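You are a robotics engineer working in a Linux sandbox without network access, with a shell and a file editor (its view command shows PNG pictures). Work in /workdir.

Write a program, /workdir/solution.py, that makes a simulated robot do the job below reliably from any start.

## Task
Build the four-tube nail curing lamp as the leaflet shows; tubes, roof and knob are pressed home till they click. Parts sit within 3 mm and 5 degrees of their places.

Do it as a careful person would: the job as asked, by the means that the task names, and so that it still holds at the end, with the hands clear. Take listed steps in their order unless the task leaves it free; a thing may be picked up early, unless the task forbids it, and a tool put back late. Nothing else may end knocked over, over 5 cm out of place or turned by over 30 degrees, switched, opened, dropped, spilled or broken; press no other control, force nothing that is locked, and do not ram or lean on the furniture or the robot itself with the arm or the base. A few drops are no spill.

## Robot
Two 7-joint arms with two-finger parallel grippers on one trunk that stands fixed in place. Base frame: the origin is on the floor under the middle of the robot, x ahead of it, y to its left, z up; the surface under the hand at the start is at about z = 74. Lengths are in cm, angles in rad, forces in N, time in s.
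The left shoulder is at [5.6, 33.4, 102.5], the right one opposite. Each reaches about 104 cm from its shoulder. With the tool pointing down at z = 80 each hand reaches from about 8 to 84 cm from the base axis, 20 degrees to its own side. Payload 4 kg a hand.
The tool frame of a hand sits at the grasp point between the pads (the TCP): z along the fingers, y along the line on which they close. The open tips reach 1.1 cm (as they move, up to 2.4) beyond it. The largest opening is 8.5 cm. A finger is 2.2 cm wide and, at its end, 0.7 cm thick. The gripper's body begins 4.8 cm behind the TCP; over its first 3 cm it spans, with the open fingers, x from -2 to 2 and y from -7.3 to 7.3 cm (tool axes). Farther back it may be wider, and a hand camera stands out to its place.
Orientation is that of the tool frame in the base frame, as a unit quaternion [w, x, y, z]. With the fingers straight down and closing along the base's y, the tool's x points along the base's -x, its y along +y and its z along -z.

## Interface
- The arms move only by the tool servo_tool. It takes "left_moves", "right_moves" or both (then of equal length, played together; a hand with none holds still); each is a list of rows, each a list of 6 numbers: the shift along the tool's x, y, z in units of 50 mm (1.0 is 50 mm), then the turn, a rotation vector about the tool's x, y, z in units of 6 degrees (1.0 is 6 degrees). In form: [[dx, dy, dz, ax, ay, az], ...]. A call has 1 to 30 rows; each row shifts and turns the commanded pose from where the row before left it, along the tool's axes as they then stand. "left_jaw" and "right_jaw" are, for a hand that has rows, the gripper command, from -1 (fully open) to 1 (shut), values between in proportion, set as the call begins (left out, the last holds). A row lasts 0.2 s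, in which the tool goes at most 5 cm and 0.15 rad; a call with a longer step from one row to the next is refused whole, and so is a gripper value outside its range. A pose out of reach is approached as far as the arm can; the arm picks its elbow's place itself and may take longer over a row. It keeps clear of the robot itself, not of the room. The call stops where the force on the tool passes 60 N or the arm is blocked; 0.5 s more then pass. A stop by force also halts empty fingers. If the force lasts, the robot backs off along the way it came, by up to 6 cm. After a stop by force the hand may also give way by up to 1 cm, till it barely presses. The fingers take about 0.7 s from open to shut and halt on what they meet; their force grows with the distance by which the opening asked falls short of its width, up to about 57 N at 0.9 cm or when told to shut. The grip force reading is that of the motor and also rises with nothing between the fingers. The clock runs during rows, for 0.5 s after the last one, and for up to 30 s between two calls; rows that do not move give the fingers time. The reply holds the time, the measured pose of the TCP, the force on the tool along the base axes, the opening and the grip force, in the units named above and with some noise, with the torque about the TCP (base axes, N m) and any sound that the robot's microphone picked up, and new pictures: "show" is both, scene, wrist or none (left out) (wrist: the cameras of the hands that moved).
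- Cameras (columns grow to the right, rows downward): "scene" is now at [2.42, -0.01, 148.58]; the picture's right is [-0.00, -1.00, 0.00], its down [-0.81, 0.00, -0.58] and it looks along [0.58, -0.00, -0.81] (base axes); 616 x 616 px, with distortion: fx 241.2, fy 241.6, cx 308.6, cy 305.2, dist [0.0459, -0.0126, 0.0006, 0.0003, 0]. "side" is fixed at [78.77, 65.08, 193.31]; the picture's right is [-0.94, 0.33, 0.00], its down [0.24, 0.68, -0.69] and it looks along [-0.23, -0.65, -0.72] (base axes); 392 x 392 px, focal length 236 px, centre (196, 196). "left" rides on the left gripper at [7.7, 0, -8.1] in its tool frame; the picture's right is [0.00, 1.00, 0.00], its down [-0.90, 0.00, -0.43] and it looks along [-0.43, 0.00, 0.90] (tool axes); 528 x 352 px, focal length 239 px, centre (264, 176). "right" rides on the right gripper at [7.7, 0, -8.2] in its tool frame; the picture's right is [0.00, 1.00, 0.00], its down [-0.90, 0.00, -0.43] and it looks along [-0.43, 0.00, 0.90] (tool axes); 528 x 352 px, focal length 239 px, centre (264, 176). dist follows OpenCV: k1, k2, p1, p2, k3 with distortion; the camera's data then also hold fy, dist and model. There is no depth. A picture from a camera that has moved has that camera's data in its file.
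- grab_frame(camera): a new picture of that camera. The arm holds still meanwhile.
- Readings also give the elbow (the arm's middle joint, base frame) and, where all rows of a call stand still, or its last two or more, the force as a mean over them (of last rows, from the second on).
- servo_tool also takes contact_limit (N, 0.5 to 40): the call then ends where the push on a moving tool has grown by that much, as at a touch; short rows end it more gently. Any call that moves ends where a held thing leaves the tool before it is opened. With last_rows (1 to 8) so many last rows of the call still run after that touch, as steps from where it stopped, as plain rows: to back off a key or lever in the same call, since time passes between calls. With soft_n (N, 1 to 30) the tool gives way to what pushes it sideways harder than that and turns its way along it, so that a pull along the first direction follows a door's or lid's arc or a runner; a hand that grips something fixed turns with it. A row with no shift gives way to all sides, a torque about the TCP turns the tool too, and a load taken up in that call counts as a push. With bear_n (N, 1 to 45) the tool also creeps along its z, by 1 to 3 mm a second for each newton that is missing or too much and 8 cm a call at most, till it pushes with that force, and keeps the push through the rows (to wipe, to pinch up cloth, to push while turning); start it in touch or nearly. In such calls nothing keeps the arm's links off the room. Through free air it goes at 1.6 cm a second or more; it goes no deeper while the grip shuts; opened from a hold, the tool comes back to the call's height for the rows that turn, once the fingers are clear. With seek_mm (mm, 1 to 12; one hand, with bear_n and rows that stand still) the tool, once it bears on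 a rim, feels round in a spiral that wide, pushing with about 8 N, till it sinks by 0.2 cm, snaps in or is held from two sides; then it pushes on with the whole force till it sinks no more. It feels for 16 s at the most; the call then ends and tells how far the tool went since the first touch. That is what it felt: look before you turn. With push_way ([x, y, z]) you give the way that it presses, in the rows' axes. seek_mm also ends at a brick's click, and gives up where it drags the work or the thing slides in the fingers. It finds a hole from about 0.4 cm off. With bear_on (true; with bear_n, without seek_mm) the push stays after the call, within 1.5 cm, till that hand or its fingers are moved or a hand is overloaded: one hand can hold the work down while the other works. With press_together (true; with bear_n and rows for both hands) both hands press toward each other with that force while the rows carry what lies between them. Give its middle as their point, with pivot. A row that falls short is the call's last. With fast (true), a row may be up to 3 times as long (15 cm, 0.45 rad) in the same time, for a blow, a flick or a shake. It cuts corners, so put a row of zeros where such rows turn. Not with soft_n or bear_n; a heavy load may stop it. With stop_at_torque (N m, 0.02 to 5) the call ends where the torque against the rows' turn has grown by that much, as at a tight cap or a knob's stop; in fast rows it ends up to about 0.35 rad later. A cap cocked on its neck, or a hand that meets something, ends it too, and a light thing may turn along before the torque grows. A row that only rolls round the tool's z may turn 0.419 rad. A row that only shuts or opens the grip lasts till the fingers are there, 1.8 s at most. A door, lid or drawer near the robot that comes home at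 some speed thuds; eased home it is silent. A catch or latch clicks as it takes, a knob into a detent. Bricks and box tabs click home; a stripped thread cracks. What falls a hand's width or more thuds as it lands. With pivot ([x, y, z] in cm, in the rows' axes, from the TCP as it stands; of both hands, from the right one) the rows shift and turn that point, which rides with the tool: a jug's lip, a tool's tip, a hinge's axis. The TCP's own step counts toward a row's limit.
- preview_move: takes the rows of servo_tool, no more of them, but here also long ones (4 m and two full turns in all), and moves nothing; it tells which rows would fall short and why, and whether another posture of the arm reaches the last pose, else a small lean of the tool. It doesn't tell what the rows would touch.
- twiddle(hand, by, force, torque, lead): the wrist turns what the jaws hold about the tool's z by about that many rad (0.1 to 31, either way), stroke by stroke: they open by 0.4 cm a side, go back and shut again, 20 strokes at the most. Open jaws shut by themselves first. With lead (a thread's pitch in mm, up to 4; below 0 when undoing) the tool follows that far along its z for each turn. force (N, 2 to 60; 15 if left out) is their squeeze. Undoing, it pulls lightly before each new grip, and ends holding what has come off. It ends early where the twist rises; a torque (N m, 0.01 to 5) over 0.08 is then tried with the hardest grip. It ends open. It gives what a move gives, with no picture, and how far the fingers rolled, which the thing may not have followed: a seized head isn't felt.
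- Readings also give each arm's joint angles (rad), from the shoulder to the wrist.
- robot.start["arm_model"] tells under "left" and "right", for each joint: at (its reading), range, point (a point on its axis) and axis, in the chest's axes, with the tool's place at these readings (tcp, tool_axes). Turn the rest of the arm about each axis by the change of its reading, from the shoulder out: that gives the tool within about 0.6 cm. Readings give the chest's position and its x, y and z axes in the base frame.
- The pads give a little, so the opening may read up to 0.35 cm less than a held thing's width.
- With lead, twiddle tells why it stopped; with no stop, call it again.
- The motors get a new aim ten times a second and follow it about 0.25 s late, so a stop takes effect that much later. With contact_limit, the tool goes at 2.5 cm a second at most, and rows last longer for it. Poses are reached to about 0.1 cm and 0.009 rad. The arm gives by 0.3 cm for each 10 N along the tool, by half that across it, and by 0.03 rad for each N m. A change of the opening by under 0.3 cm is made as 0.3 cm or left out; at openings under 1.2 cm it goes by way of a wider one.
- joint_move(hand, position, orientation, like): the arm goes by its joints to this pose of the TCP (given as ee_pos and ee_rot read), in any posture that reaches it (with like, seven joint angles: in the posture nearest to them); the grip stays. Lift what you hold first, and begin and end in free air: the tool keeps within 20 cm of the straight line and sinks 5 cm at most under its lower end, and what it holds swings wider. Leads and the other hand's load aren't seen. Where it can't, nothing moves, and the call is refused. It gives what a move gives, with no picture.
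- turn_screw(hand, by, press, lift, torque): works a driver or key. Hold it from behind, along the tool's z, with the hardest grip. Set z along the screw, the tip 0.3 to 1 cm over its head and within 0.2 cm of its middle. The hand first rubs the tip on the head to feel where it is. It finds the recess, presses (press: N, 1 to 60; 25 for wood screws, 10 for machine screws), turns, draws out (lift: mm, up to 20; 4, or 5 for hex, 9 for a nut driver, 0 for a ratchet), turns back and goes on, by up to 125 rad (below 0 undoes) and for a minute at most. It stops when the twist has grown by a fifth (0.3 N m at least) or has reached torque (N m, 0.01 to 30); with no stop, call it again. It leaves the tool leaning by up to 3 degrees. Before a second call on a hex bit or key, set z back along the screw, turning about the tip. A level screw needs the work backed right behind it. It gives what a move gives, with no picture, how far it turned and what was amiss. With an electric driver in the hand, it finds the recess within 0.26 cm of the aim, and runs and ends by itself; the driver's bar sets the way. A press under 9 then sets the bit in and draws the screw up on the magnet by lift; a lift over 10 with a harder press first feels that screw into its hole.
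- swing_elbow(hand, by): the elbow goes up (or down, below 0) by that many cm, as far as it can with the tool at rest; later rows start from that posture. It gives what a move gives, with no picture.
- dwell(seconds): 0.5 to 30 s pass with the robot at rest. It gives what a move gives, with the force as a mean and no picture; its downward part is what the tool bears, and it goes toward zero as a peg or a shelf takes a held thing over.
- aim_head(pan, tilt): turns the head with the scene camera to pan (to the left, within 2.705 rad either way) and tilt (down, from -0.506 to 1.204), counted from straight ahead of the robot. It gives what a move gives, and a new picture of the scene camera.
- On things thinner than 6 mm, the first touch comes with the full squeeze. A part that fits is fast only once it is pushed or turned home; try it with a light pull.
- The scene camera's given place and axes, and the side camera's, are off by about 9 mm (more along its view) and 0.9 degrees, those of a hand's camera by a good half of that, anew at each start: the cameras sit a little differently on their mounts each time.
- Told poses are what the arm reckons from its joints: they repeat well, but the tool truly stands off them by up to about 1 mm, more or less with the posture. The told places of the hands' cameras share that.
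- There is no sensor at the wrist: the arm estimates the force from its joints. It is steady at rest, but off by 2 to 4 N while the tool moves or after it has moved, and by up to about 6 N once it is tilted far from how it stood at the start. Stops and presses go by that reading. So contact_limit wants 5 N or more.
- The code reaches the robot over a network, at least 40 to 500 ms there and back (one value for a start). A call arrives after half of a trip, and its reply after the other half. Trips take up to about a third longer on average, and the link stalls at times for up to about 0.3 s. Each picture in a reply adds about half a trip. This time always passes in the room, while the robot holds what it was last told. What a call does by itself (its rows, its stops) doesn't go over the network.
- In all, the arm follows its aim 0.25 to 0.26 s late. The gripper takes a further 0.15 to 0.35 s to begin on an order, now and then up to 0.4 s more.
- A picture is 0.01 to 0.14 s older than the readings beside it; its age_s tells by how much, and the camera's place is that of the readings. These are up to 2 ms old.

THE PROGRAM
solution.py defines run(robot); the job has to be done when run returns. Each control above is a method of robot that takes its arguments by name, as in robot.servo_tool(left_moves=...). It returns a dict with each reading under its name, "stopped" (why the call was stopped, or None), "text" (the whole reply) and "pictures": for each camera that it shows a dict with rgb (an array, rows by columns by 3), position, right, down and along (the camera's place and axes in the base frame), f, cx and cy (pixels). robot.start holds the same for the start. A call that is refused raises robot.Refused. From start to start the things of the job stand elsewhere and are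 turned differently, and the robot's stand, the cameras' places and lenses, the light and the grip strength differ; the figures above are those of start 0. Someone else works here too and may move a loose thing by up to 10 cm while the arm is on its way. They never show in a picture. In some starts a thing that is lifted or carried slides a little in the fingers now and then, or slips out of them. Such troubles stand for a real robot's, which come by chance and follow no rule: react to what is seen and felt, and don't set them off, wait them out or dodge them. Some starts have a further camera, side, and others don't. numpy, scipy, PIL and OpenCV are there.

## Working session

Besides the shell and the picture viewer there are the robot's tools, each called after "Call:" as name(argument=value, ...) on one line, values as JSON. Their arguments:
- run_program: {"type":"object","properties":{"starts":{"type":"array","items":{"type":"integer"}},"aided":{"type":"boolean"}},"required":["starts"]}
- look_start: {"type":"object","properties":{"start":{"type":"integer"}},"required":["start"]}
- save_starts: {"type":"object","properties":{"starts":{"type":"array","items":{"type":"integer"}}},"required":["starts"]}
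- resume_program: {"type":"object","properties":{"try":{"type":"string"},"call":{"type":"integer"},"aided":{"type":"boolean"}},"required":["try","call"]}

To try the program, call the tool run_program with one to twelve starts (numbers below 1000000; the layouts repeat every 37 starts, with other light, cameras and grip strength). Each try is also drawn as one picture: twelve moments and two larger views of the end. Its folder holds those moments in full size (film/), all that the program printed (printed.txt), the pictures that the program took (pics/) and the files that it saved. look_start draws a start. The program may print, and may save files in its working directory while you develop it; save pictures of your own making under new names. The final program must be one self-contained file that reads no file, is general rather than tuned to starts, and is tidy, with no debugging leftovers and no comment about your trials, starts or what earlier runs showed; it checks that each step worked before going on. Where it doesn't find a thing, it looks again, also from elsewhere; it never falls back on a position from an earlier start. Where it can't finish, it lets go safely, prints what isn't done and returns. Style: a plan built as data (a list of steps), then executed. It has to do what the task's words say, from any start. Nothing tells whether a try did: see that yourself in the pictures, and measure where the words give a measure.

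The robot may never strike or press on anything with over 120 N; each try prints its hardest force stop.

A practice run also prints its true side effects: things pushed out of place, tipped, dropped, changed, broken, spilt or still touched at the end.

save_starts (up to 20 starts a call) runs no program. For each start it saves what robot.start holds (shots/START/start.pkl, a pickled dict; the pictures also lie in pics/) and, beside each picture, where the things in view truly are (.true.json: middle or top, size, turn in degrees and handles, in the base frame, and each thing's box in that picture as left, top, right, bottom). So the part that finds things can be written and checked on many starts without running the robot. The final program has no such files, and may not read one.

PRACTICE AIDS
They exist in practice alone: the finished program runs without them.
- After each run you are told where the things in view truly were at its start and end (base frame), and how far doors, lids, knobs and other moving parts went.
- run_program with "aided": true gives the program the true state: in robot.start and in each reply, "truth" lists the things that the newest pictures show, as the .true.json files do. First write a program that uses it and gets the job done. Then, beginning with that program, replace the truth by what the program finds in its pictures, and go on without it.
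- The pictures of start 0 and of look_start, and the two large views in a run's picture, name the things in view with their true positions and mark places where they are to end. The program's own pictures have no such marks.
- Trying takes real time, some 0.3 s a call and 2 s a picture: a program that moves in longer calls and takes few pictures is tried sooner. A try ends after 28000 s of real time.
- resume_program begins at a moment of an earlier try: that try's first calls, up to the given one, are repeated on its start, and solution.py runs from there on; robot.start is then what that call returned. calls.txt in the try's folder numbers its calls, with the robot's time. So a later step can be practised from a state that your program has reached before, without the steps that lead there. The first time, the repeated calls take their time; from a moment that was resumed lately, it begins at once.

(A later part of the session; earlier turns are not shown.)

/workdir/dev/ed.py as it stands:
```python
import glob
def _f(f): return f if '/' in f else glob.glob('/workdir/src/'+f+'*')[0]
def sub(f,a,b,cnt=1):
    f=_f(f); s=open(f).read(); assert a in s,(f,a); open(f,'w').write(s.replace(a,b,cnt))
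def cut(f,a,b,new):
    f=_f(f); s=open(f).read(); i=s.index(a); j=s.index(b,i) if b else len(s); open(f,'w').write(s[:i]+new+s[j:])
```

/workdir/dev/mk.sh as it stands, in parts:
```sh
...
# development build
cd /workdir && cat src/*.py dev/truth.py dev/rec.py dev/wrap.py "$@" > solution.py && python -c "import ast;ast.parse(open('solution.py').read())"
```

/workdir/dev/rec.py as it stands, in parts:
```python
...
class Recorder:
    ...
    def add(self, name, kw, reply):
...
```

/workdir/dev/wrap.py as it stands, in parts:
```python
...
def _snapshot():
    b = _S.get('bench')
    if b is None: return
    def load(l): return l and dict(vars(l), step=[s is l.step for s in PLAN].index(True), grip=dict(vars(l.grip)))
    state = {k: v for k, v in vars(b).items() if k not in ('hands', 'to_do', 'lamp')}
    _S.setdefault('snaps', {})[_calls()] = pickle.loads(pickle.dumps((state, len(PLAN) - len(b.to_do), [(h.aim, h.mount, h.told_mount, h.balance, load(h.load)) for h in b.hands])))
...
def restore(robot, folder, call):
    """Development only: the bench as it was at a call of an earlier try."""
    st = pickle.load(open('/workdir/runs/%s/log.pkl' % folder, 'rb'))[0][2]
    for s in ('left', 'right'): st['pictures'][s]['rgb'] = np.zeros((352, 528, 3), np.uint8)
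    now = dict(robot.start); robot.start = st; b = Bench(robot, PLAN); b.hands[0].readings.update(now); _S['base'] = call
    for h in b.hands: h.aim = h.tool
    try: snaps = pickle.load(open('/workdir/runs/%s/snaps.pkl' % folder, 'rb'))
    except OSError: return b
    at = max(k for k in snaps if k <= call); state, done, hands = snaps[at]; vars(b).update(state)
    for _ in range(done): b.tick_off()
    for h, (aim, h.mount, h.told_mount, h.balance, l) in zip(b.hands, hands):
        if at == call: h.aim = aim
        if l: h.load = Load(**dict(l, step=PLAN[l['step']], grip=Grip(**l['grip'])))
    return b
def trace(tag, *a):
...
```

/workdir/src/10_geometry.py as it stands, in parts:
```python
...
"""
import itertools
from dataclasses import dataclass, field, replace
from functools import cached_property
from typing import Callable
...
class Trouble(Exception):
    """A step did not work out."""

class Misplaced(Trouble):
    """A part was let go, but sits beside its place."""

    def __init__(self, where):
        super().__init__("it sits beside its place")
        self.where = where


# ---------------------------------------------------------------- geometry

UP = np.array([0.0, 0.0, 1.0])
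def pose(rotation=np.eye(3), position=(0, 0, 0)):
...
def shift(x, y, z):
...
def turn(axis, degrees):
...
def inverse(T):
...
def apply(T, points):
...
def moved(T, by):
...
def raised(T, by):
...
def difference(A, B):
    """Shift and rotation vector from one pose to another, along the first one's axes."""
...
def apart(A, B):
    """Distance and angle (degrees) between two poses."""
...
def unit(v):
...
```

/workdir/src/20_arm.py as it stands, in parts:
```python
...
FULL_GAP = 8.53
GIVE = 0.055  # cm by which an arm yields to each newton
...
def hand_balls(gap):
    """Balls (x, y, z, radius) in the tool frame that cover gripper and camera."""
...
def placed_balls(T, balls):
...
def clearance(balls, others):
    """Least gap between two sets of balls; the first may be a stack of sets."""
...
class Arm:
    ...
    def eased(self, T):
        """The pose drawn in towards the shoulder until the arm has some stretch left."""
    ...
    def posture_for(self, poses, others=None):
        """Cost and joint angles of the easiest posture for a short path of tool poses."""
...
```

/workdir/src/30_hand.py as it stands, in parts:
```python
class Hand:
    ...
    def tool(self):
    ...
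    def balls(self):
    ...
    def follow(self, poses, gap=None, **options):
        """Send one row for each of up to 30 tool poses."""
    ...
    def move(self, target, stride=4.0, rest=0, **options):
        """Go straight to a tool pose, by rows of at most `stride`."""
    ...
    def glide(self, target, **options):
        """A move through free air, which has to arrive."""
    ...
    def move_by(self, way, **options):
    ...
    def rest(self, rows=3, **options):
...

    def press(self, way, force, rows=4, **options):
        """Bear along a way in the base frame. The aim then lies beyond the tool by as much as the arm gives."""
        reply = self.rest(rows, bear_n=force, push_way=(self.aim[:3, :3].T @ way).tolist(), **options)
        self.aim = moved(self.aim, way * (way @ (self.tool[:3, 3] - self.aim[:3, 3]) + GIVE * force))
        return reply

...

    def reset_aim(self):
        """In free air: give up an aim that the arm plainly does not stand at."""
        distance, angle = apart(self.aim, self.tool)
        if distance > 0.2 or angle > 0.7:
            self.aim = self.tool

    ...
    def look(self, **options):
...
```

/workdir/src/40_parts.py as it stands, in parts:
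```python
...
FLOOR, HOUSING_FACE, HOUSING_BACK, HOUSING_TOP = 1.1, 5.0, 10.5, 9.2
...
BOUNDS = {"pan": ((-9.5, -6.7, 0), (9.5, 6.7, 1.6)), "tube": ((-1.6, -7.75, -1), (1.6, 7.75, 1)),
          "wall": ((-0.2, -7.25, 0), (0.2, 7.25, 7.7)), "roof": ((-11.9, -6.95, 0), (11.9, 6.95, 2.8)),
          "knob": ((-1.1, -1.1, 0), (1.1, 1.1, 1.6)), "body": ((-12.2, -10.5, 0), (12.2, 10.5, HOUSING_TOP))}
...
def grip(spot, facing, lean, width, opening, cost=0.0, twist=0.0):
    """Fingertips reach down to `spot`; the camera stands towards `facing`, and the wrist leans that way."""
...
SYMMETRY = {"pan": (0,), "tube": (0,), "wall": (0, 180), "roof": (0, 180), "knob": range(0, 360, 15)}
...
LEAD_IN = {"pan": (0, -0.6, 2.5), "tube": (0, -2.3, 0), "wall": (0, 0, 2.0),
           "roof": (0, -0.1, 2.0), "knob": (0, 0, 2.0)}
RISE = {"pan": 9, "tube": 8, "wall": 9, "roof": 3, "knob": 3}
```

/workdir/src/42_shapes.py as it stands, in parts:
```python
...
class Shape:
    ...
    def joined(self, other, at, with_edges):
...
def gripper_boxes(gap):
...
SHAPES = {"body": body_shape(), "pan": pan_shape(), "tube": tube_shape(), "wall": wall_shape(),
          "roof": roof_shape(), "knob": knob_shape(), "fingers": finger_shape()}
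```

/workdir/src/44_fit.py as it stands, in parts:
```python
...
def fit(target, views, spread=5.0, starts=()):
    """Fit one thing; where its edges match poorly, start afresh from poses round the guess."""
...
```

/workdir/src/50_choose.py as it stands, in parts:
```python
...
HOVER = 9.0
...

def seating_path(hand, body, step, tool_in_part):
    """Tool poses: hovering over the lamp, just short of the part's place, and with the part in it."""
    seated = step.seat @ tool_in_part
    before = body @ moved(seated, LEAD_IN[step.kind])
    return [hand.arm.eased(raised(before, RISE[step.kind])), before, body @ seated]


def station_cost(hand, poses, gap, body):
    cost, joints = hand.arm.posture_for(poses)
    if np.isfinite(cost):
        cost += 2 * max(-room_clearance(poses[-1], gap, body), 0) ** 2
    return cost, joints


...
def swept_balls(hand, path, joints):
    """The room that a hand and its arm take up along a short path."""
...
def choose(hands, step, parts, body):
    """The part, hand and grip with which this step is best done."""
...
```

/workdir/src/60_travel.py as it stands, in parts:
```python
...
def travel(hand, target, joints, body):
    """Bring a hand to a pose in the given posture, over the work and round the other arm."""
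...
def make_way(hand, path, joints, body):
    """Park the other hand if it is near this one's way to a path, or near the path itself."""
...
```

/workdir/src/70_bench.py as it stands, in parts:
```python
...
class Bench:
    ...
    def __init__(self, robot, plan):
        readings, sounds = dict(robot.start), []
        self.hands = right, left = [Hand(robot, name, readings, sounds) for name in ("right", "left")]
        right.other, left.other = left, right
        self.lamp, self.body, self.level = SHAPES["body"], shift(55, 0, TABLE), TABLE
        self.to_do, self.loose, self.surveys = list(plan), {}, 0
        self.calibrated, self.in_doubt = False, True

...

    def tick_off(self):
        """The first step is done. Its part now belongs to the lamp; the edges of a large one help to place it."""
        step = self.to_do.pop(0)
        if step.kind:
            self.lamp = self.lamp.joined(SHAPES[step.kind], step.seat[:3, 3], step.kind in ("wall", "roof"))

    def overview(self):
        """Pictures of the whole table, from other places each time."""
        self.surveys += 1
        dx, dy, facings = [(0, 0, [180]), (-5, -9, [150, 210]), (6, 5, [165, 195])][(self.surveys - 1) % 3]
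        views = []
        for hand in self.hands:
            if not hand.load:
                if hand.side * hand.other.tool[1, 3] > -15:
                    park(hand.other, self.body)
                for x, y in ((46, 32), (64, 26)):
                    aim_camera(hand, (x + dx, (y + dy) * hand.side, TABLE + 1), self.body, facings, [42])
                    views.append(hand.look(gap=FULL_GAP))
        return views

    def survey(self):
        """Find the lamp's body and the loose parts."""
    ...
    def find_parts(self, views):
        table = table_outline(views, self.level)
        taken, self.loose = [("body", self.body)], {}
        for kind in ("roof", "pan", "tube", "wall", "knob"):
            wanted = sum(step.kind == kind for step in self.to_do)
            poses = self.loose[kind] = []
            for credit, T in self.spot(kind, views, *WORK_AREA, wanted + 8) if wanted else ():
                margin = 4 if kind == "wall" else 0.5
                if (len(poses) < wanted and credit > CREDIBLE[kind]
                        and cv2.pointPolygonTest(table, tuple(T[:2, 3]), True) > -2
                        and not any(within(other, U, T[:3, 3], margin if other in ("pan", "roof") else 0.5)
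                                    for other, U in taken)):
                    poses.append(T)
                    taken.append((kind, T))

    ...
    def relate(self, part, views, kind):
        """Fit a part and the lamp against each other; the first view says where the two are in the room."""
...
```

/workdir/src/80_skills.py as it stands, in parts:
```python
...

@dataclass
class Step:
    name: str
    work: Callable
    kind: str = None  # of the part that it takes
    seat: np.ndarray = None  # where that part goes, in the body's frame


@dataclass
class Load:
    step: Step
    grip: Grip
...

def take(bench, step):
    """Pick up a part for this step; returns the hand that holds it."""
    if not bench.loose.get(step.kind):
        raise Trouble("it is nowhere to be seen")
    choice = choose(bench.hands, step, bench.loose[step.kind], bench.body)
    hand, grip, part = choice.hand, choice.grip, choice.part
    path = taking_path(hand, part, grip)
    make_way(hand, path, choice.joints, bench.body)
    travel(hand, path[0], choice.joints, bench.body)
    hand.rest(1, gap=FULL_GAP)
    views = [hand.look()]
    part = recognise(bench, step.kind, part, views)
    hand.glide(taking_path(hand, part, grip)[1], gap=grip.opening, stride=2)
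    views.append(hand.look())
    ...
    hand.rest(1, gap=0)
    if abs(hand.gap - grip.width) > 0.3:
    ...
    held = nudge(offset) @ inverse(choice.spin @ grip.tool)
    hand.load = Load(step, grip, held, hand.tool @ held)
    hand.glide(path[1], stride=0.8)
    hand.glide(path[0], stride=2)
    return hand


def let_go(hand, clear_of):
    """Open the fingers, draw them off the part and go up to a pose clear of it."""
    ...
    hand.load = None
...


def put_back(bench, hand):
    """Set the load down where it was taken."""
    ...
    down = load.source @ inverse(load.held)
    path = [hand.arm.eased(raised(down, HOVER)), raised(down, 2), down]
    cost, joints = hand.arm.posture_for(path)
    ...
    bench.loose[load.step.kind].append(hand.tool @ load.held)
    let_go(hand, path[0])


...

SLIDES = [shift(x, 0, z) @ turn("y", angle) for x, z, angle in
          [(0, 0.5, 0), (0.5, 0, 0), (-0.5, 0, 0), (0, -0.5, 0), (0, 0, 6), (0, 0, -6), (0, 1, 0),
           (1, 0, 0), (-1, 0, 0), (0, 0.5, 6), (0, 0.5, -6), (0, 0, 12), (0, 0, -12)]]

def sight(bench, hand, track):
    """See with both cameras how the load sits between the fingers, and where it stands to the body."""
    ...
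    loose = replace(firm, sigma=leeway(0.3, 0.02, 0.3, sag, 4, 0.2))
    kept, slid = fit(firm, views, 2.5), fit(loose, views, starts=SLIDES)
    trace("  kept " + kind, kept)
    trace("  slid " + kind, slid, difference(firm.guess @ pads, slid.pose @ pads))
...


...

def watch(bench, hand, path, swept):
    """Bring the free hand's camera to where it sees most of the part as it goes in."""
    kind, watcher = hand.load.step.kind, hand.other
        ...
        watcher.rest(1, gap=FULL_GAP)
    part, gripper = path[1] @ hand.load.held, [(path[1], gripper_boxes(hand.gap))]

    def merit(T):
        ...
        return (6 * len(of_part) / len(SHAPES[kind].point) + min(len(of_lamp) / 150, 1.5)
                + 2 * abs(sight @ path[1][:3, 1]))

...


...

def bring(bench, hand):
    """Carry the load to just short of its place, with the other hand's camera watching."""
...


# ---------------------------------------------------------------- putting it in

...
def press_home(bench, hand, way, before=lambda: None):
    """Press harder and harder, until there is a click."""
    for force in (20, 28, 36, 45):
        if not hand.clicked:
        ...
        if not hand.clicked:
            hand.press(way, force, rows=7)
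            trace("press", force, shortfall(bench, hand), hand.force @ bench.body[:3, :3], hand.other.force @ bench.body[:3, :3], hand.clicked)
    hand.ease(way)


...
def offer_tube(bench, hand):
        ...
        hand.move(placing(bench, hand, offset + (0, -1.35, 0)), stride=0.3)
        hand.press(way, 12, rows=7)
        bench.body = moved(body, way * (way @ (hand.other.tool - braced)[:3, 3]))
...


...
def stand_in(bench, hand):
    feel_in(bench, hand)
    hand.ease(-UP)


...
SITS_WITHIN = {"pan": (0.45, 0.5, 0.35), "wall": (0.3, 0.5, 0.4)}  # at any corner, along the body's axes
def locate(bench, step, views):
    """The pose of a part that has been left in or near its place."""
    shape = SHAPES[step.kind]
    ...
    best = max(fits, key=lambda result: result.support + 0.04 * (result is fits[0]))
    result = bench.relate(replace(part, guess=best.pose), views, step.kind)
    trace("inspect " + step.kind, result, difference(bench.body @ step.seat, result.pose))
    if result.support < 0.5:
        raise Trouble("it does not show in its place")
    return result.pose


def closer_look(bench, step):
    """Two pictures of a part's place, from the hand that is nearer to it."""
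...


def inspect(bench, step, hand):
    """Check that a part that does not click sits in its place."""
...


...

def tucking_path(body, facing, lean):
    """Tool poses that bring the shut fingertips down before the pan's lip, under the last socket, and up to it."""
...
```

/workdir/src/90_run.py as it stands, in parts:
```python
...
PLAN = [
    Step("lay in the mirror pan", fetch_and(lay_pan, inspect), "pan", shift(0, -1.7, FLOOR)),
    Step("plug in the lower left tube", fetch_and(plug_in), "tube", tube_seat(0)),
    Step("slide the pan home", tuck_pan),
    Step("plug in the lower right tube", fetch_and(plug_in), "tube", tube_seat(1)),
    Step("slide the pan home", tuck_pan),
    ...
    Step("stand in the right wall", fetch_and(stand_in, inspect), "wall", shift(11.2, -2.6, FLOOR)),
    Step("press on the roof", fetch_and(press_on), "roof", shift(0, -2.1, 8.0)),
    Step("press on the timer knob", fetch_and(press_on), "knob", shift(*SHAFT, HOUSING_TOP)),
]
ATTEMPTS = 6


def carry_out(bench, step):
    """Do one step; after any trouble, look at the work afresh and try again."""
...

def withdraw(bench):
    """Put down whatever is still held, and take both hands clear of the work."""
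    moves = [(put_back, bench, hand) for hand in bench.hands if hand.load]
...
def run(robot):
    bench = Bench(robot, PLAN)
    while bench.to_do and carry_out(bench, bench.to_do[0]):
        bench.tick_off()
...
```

```bash
cd /workdir && cat > dev/slides.py <<'E'
import sys,glob,re
for f in [f for a in sys.argv[1:] for f in sorted(glob.glob('/workdir/runs/%s*/out.txt'%a))]:
    L=open(f).read().splitlines()
    for a,b in zip(L,L[1:]):
        if (' slid ' in b or 'shifted' in b) and 'kept' in a:
            s=[float(re.search(r'sup +([\d.]+)',x).group(1)) for x in (a,b)]
            if s[1]>s[0]+0.1 or s[1]<0.6: print(f.split('/')[-2][4:],b[:3],s,b[12:].replace('sup %.2f'%s[1],'')[:125])
E
python dev/slides.py 024 027 | grep -v "start62 2[6-9]\|start25 3"
```

```text
start12  35 [0.56, 0.73] slid pan  n224 [-0.20  0.01  0.21][ 0.72  0.36  0.09] ERR [ 0.07 -0.02  0.03] -0.3 tilt 1.0/1
start12  38 [0.62, 0.84] slid pan  n208 [ 0.07  0.00 -0.18][ 0.67 -0.13  0.05] ERR [ 0.05 -0.01  0.03] -0.2 tilt 0.7/0
start12  97 [0.6, 0.82] shifted body  n293 ERR [ 0.06 -0.01  0.01] -0.1
start14  91 [0.72, 0.83] shifted body  n285 ERR [ 0.00 -0.08 -0.07] -0.1
start14 253 [0.67, 0.79] shifted body  n176 ERR [ 0.03  0.03 -0.07] -0.7
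start14 339 [0.47, 0.85] slid wall  n261 [-0.55 -0.01  0.07][ 0.06 -0.14  0.04] ERR [-0.04 -0.00 -0.09] 0.2 tilt 0.3/0
start25  90 [0.38, 0.83] shifted body  n282 ERR [ 0.04  0.01 -0.01] -0.4
start25 142 [0.49, 0.69] shifted body  n185 ERR [-0.09  0.03 -0.01] 0.1
start25 291 [0.38, 0.8] slid wall  n243 [ 1.28  0.01  0.26][-0.02 -0.21 -0.01] ERR [-0.01  0.02  0.17] 0.2 tilt 0.3/0
start4  91 [0.59, 0.78] shifted body  n289 ERR [-0.01 -0.03 -0.02] -0.2
start4 243 [0.45, 0.78] shifted body  n197 ERR [ 0.01  0.01 -0.05] -0.5
start4 263 [0.61, 0.74] slid wall  n261 [ 0.00  0.01  0.34][-0.01  0.76  0.15] ERR [ 0.01 -0.04  0.00] -0.6 tilt 0.7/0
start4 354 [0.71, 0.82] slid knob  n60 [-0.09 -0.00  0.03][ 0.00  1.72 -0.00] ERR [-0.05  0.08 -0.04] 15.0 tilt 1.5/0
start40 115 [0.55, 0.8] slid tube  n195 [ 0.14  0.00 -0.04][-0.02 -3.52 -0.02] ERR [ 0.05 -0.01 -0.00] -0.1 tilt 3.7/4
start40 139 [0.43, 0.71] shifted body  n308 ERR [-0.02  0.01 -0.10] 0.1
start40 249 [0.67, 0.79] shifted body  n336 ERR [-0.05 -0.07 -0.13] 0.0
start40 249 [0.6, 0.79] slid wall  n263 [-0.10  0.00  0.51][-0.11 -0.08  0.01] ERR [ 0.04 -0.11 -0.04] -0.4 tilt 0.1/0
start40 275 [0.31, 0.81] slid wall  n252 [-0.45 -0.00  0.44][-0.12  0.64  0.06] ERR [ 0.02 -0.02 -0.01] -0.1 tilt 0.6/1
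start49 139 [0.52, 0.78] shifted body  n301 ERR [ 0.01  0.04 -0.05] 0.8
start49 165 [0.64, 0.76] slid tube  n196 [ 0.11  0.01 -0.20][ 0.05  0.34  0.15] ERR [-0.01 -0.18  0.14] 0.3 tilt 0.4/0
start49 189 [0.6, 0.8] shifted body  n264 ERR [-0.03  0.05 -0.05] 0.4
start49 214 [0.46, 0.8] slid tube  n199 [ 0.16 -0.00 -0.07][-0.02 -4.02 -0.07] ERR [ 0.04 -0.09  0.09] -0.3 tilt 4.1/4
start49 252 [0.25, 0.79] slid wall  n250 [-0.52  0.00  0.50][ 0.06  1.11 -0.05] ERR [ 0.02 -0.07  0.13] 0.2 tilt 1.3/2
start49 281 [0.45, 0.82] slid wall  n213 [-0.28 -0.01  0.44][ 0.04 -0.64 -0.06] ERR [ 0.02 -0.13  0.12] -0.4 tilt 0.8/1
start49 342 [0.55, 0.8] slid knob  n61 [ 0.09 -0.00 -0.22][ 0.00  0.93  0.00] ERR [-0.04 -0.15  0.06] 17.8 tilt 1.0/0
start60 333 [0.65, 0.87] slid knob  n60 [ 0.05 -0.00 -0.16][-0.00  0.64  0.00] ERR [ 0.10 -0.08  0.03] 14.5 tilt 0.7/0
start61  35 [0.63, 0.8] slid pan  n201 [ 0.10 -0.01 -0.13][-0.39  0.07  0.01] ERR [-0.04  0.06  0.12] 0.1 tilt 0.3/0
start61 139 [0.61, 0.78] shifted body  n286 ERR [-0.01  0.08  0.05] 0.6
start61 189 [0.67, 0.79] shifted body  n233 ERR [ 0.01  0.08  0.05] 0.2
start61 253 [0.55, 0.77] shifted body  n326 ERR [-0.03  0.14  0.04] 0.3
start61 347 [0.71, 0.81] slid knob  n57 [ 0.04 -0.00 -0.11][-0.00  1.68  0.00] ERR [-0.04 -0.03  0.15] 13.7 tilt 1.6/0
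start62  87 [0.42, 0.78] shifted body  n302 ERR [-0.02  0.08 -0.04] 0.5
start62 115 [0.75, 0.87] slid tube  n196 [ 0.08  0.01 -0.16][ 0.07 -0.30  0.19] ERR [-0.10  0.00  0.04] 0.3 tilt 0.4/0
start62 137 [0.5, 0.71] shifted body  n215 ERR [-0.18  0.06  0.00] -0.2
start62 163 [0.73, 0.84] slid tube  n196 [-0.08  0.01 -0.03][ 0.02  0.50  0.09] ERR [-0.01 -0.04  0.13] 0.5 tilt 0.4/0
start62 249 [0.36, 0.85] shifted body  n401 ERR [-0.07 -0.01 -0.05] -0.2
start70 246 [0.46, 0.75] shifted body  n320 ERR [ 0.05 -0.01  0.05] -0.3
start70 275 [0.71, 0.83] slid wall  n238 [ 0.12 -0.00 -0.11][-0.05  0.05  0.03] ERR [ 0.06  0.15  0.10] -0.2 tilt 0.1/0
```

```bash
cd /workdir && python - <<'E'
exec(open('/workdir/dev/ed.py').read())
cut('10','class Misplaced','# ---------------------------------------------------------------- geometry','''class Setback(Trouble):
    """A step has to be done again, but nothing calls for a fresh look at the table."""


''')
sub('10','import itertools\n','import itertools\nfrom collections import Counter\n')
cut('30','    def press(self','    def reset_aim','''    def press(self, way, force):
        """Bear along a way in the base frame, yielding to a push from the side."""
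        aside, bearing = self.force - way * (way @ self.force), min(force, 45)
        start = moved(self.aim, GIVE * unit(aside) * max(np.linalg.norm(aside) - 4, 0))
        self.follow([start] * 7, bear_n=bearing, push_way=(self.aim[:3, :3].T @ way).tolist())
        # The aim now lies beyond the tool by as much as the arm gives.
        self.aim = moved(self.aim, way * (way @ (self.tool - self.aim)[:3, 3] + GIVE * bearing))
        if force > bearing and not self.clicked:
            self.move_by(way * GIVE * (force - bearing), stride=0.1, rest=3)

    def ease(self):
        """Stop pushing."""
        self.move_by((self.tool - self.aim)[:3, 3], stride=0.5)

''')
cut('40','RISE = ',None,'')
sub('40','''"roof": (0, -0.1, 2.0), "knob": (0, 0, 2.0)}
''','''"roof": (0, -0.1, 2.0), "knob": (0, 0, 2.0)}
''')
cut('50','def seating_path','def station_cost','''def seating_path(hand, body, step, tool_in_part):
    """Tool poses: hovering over the lamp, level with the housing's top, just short of the part's place, and there."""
    seated, lead_in = step.seat @ tool_in_part, LEAD_IN[step.kind]
    drop = max(HOUSING_TOP + 0.6 - step.seat[2, 3] - lead_in[2] - BOUNDS[step.kind][0][2], 0)
    gate = body @ moved(seated, np.add(lead_in, (0, -0.05 * drop, drop)))
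    return [hand.arm.eased(raised(gate, 2.8)), gate, body @ moved(seated, lead_in), body @ seated]


''')
sub('70','''        self.to_do, self.loose, self.surveys = list(plan), {}, 0
''','''        self.to_do, self.done, self.placed = list(plan), [], set()
        self.loose, self.surveys = {}, 0
''')
cut('70','    def tick_off','    def overview','''    def tick_off(self, count=1):
        """Count steps as done, or with a count below 0 as open again."""
        plan, count = self.done + self.to_do, len(self.done) + count
        self.done, self.to_do, self.lamp = plan[:count], plan[count:], SHAPES["body"]
        for step in self.done:
            if step.kind:  # the edges of the large parts help to place the lamp
                self.lamp = self.lamp.joined(SHAPES[step.kind], step.seat[:3, 3], step.kind in ("wall", "roof"))

''')
sub('70','wanted = sum(step.kind == kind for step in self.to_do)','wanted = sum(step.kind == kind and step not in self.placed for step in self.to_do)')
sub('80','''@dataclass
class Step:''','''@dataclass(eq=False)
class Step:''')
sub('80','''in the body's frame


@dataclass
class Load''','''in the body's frame
    rests_on: int = 0  # so many of the steps before it are checked again if the part does not go in


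@dataclass
class Load''')
sub('80','''def take(bench, step):
    """Pick up a part for this step; returns the hand that holds it."""
    if not bench.loose.get(step.kind):
        raise Trouble("it is nowhere to be seen")
    choice = choose(bench.hands, step, bench.loose[step.kind], bench.body)
''','''def take(bench, step, parts):
    """Pick up one of these parts for a step; returns the hand that holds it."""
    if not parts:
        raise Trouble("it is nowhere to be seen")
    choice = choose(bench.hands, step, parts, bench.body)
''')
sub('80','''    hand.load = Load(step, grip, held, hand.tool @ held)
''','''    hand.load = Load(step, grip, held, hand.tool @ held)
    bench.placed.discard(step)
''')
cut('80','def let_go(','def put_back','''def rise(hand, path):
    """Go straight up out of the work, and on to the first pose of the path that led into it."""
    if path[1][2, 3] > hand.aim[2, 3] + 0.3:
        hand.move_by((path[1] - hand.aim)[2, 3] * UP, stride=1.5)
    hand.reset_aim()
    hand.move(path[0], stride=2)


def let_go(hand, path):
    """Open the fingers and draw them off the part."""
    kind, opening = hand.load.step.kind, hand.load.grip.opening
    hand.load = None
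    # A wall tips easily, so it is left standing between barely parted fingers.
    hand.rest(5 if kind == "wall" else 2, gap=0.58 if kind == "wall" else opening)
    trace("released", hand.force, difference(hand.aim, hand.tool))
    hand.move_by(3 * UP - 0.5 * (kind == "tube") * unit(hand.aim[:3, 2] * (1, 1, 0)), stride=0.5)
    rise(hand, path)


''')
sub('80','raised(down, HOVER)), raised(down, 2), down]','raised(down, HOVER)), raised(down, 3), down]')
sub('80','    let_go(hand, path[0])\n','    let_go(hand, path)\n')
cut('80','SLIDES = ','def sight','''def slides(shifts):
    return [shift(x, 0, z) @ turn("y", angle) for x, z, angle in shifts]


SMALL_SLIDES = slides([(0, 0.5, 0), (0.5, 0, 0), (-0.5, 0, 0), (0, -0.5, 0), (0, 0, 6), (0, 0, -6), (0, 1, 0),
                       (1, 0, 0), (-1, 0, 0), (0, 0.5, 6), (0, 0.5, -6), (0, 0, 12), (0, 0, -12)])
LARGE_SLIDES = slides(itertools.product((0, 0.9, -0.9, 1.8, -1.8), (0, 0.7, 1.4), (0, 9, -9, 18, -18, 27, -27, 36, -36)))


''')
sub('80','''fit(loose, views, starts=SLIDES)
''','''fit(loose, views, starts=SMALL_SLIDES)
    if slid.support < 0.6:
        slid = max(slid, fit(loose, views, starts=LARGE_SLIDES), key=lambda result: result.support)
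''')
sub('80','part, gripper = path[1] @ hand.load.held, [(path[1], gripper_boxes(hand.gap))]','part, gripper = tool @ hand.load.held, [(tool, gripper_boxes(hand.gap))]')
sub('80','def watch(bench, hand, path, swept):\n    """Bring the free hand\'s camera to where it sees most of the part as it goes in."""','def watch(bench, hand, tool, swept):\n    """Bring the free hand\'s camera to where it sees most of the load at this tool pose."""')
sub('80','abs(sight @ path[1][:3, 1])','abs(sight @ tool[:3, 1])')
cut('80','def bring(','# ---------------------------------------------------------------- putting it in','''def way_in(bench, hand):
    return seating_path(hand, bench.body, hand.load.step, inverse(hand.load.held))


def held_badly(bench, hand):
    """Whether the load has turned so far in the fingers that it has to be taken anew."""
    load = hand.load
    turned = min(apart(turn("z", angle) @ load.grip.tool, inverse(load.held))[1] for angle in SYMMETRY[load.step.kind])
    return turned > 15 or not np.isfinite(hand.arm.posture_for(way_in(bench, hand))[0])


def bring(bench, hand):
    """Carry the load to a pose over its place, with the other hand's camera watching."""
    path = way_in(bench, hand)
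    _, joints = hand.arm.posture_for(path)
    make_way(hand, path, joints, bench.body)
    travel(hand, path[0], joints, bench.body)
    watch(bench, hand, path[2], np.r_[swept_balls(hand, path, joints), hand.balls()])
    sight(bench, hand, track=True)
    if held_badly(bench, hand):
        raise Setback("it has turned in the fingers")


''')
sub('80','(20, 28, 36, 45):','(20, 28, 36, 45, 53):')
sub('80','hand.press(way, force, rows=7)','hand.press(way, force)')
sub('80','hand.press(way, 12, rows=7)','hand.press(way, 12)')
sub('80','hand.ease(way)','hand.ease()',9)
sub('80','hand.ease(-UP)','hand.ease()',9)
cut('80','''    result = bench.relate(replace(part, guess=best.pose), views, step.kind)''','def closer_look','''    result = bench.relate(replace(part, guess=best.pose), views, step.kind)
    trace("inspect " + step.kind, result, difference(bench.body @ step.seat, result.pose))
    return result


''')
sub('80','"""The pose of a part that has been left in or near its place."""','"""Fit a part that has been left in or near its place."""')
cut('80','def inspect(','def tucking_path','''def inspect(bench, step, views):
    """Check that a part that does not click sits in its place; one that sits beside it is taken out again."""
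    result = locate(bench, step, views or closer_look(bench, step))
    if result.support < 0.5:
        if not views:
            bench.placed.discard(step)
        raise Trouble("it does not show in its place")
    corners = np.array(list(itertools.product(*zip(*BOUNDS[step.kind]))))
    if np.any(np.abs(apply(inverse(bench.body @ step.seat) @ result.pose, corners) - corners) > SITS_WITHIN[step.kind]):
        take(bench, step, [result.pose])
        raise Setback("it sat beside its place")


# ---------------------------------------------------------------- the kinds of step

def hold(bench, step):
    """The hand that holds this step's part. A part that sits badly in it or will not go in is taken anew."""
    hand = bench.carrier
    if hand and (held_badly(bench, hand) or hand.load.offers >= 2 and step.kind != "wall"):
        put_back(bench, hand)
        bench.tick_off(-step.rests_on)
        raise Setback("it was put back")
    return hand or take(bench, step, bench.loose.get(step.kind))


def install(bench, hand, put_in):
    """From over its place, put the load in and let go of it."""
    step, path = hand.load.step, way_in(bench, hand)
    hand.load.offers += 1
    try:
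        hand.glide(path[1])
        hand.glide(path[2], stride=0.5, rest=1, contact_limit=8)
        sight(bench, hand, track=False)
        hand.sounds.clear()
        put_in(bench, hand)
    except Trouble:
        rise(hand, path)
        raise
    let_go(hand, way_in(bench, hand))
    bench.placed.add(step)


def fetch_and(put_in):
    """The work of a step that takes a part, puts it in and checks it by its click or else by sight."""
    def work(bench, step):
        views = []
        if step not in bench.placed:
            hand = hold(bench, step)
            bring(bench, hand)
            install(bench, hand, put_in)
            if step.kind not in SITS_WITHIN:
                return
            if clearance(placed_balls(hand.tool, hand_balls(FULL_GAP)), hand.other.balls()) > 2:
                hand.rest(1, gap=FULL_GAP)
            views = [hand.look(), hand.other.look()]
        inspect(bench, step, views)
    return work


''')
sub('90',', inspect)',')',3)
sub('90','shift(0, -2.1, 8.0)),','shift(0, -2.1, 8.0), rests_on=2),')
cut('90','def carry_out','def withdraw','''def carry_out(bench):
    """Do the steps in turn; after any trouble, look at the work afresh and try again."""
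    failures = Counter()
    while bench.to_do and failures[bench.to_do[0]] < ATTEMPTS:
        step = bench.to_do[0]
        try:
            if bench.in_doubt:
                bench.survey()
            step.work(bench, step)
            bench.tick_off()
            trace("=====", bench.to_do and bench.to_do[0].name)
        except Trouble as trouble:
            trace("TROUBLE", str(trouble))
            print(f"{step.name}: {trouble}")
            failures[step] += 1
            bench.in_doubt = not isinstance(trouble, Setback)


''')
cut('90','    while bench.to_do and carry_out','    withdraw(bench)\n    print','    carry_out(bench)\n')
sub('90','ATTEMPTS = 6','ATTEMPTS = 8')
sub('dev/wrap.py',"('hands', 'to_do', 'lamp')}","('hands', 'to_do', 'lamp', 'done', 'placed')}; state['placed'] = [PLAN.index(s) for s in b.placed]")
sub('dev/wrap.py',"    for _ in range(done): b.tick_off()\n","    b.tick_off(done); b.placed = {PLAN[i] for i in state.get('placed', ())}\n")
E
grep -n "Misplaced\|RISE" src/*.py; sed -n 1,60p dev/plan_all.py
```

```text
exec(open('/workdir/dev/lib.py').read())
class Rb: pass
kinds=sys.argv[1].split(',')
for n in (map(int,sys.argv[2:]) if sys.argv[2:] else range(37)):
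    rb=Rb(); rb.start=pickle.load(open(f'shots/{n}/start.pkl','rb')); rd=dict(rb.start)
    L,R=Hand(rb,'left',rd),Hand(rb,'right',rd); L.other,R.other=R,L
    W=true_poses([t for v in layout(n).values() for t in v]); body=W['body'][0]
    out=[]; t0=time.time()
    for st in PLAN:
        if st.kind not in kinds: continue
        if not W.get(st.kind): out.append('?'); continue
        try: ch=choose([L,R],st,W[st.kind],body)
        except Trouble: out.append(st.kind[0]+':NONE'); continue
        W[st.kind]=[T for T in W[st.kind] if T is not ch.part]
        lean=np.degrees(np.arcsin(ch.grip.tool[2,0])); s='%s:%s%.0f%s=%.1f'%(st.kind[0],ch.hand.name[0],-lean,'/%d'%ch.grip.twist if ch.grip.twist else '',ch.cost)
        if st.kind=='tube':
            path=seating_path(ch.hand,body,st,ch.grip.tool); q=ch.hand.arm.posture_for(path)[1]
            c,p,q=best_brace(ch.hand.other,brace_options(ch.hand.other,body,st),swept_balls(ch.hand,path,q)); T=inverse(body)@p[2]
            s+='[%.1f x%.0f f%.0f s%.0f]'%(c,T[0,3]-st.seat[0,3],np.degrees(np.arcsin(T[2,0])),np.degrees(np.arcsin(T[0,2])))
        out.append(s)
    print(n,'%.0f %.0f %.0f'%(body[0,3],body[1,3],heading(body[:,0])),' '.join(out),'%.0fs'%(time.time()-t0),flush=True)
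```

```bash
cd /workdir && ls && wc -l src/* && cat dev/mk.sh && cat dev/plan_all.py
```

```text
dev
pics
runs
shots
solution.py
src
start0
survey.py
survey2.py
   94 src/10_geometry.py
  124 src/20_arm.py
  128 src/30_hand.py
   67 src/40_parts.py
  155 src/42_shapes.py
  192 src/44_fit.py
   96 src/46_find.py
   42 src/48_calibrate.py
  117 src/50_choose.py
  115 src/60_travel.py
  154 src/70_bench.py
  444 src/80_skills.py
   55 src/90_run.py
 1783 total
#!/bin/sh
# development build
cd /workdir && cat src/*.py dev/truth.py dev/rec.py dev/wrap.py "$@" > solution.py && python -c "import ast;ast.parse(open('solution.py').read())"
exec(open('/workdir/dev/lib.py').read())
class Rb: pass
kinds=sys.argv[1].split(',')
for n in (map(int,sys.argv[2:]) if sys.argv[2:] else range(37)):
    rb=Rb(); rb.start=pickle.load(open(f'shots/{n}/start.pkl','rb')); rd=dict(rb.start)
    L,R=Hand(rb,'left',rd),Hand(rb,'right',rd); L.other,R.other=R,L
    W=true_poses([t for v in layout(n).values() for t in v]); body=W['body'][0]
    out=[]; t0=time.time()
    for st in PLAN:
        if st.kind not in kinds: continue
        if not W.get(st.kind): out.append('?'); continue
        try: ch=choose([L,R],st,W[st.kind],body)
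        except Trouble: out.append(st.kind[0]+':NONE'); continue
        W[st.kind]=[T for T in W[st.kind] if T is not ch.part]
        lean=np.degrees(np.arcsin(ch.grip.tool[2,0])); s='%s:%s%.0f%s=%.1f'%(st.kind[0],ch.hand.name[0],-lean,'/%d'%ch.grip.twist if ch.grip.twist else '',ch.cost)
        if st.kind=='tube':
            path=seating_path(ch.hand,body,st,ch.grip.tool); q=ch.hand.arm.posture_for(path)[1]
            c,p,q=best_brace(ch.hand.other,brace_options(ch.hand.other,body,st),swept_balls(ch.hand,path,q)); T=inverse(body)@p[2]
            s+='[%.1f x%.0f f%.0f s%.0f]'%(c,T[0,3]-st.seat[0,3],np.degrees(np.arcsin(T[2,0])),np.degrees(np.arcsin(T[0,2])))
        out.append(s)
    print(n,'%.0f %.0f %.0f'%(body[0,3],body[1,3],heading(body[:,0])),' '.join(out),'%.0fs'%(time.time()-t0),flush=True)
```

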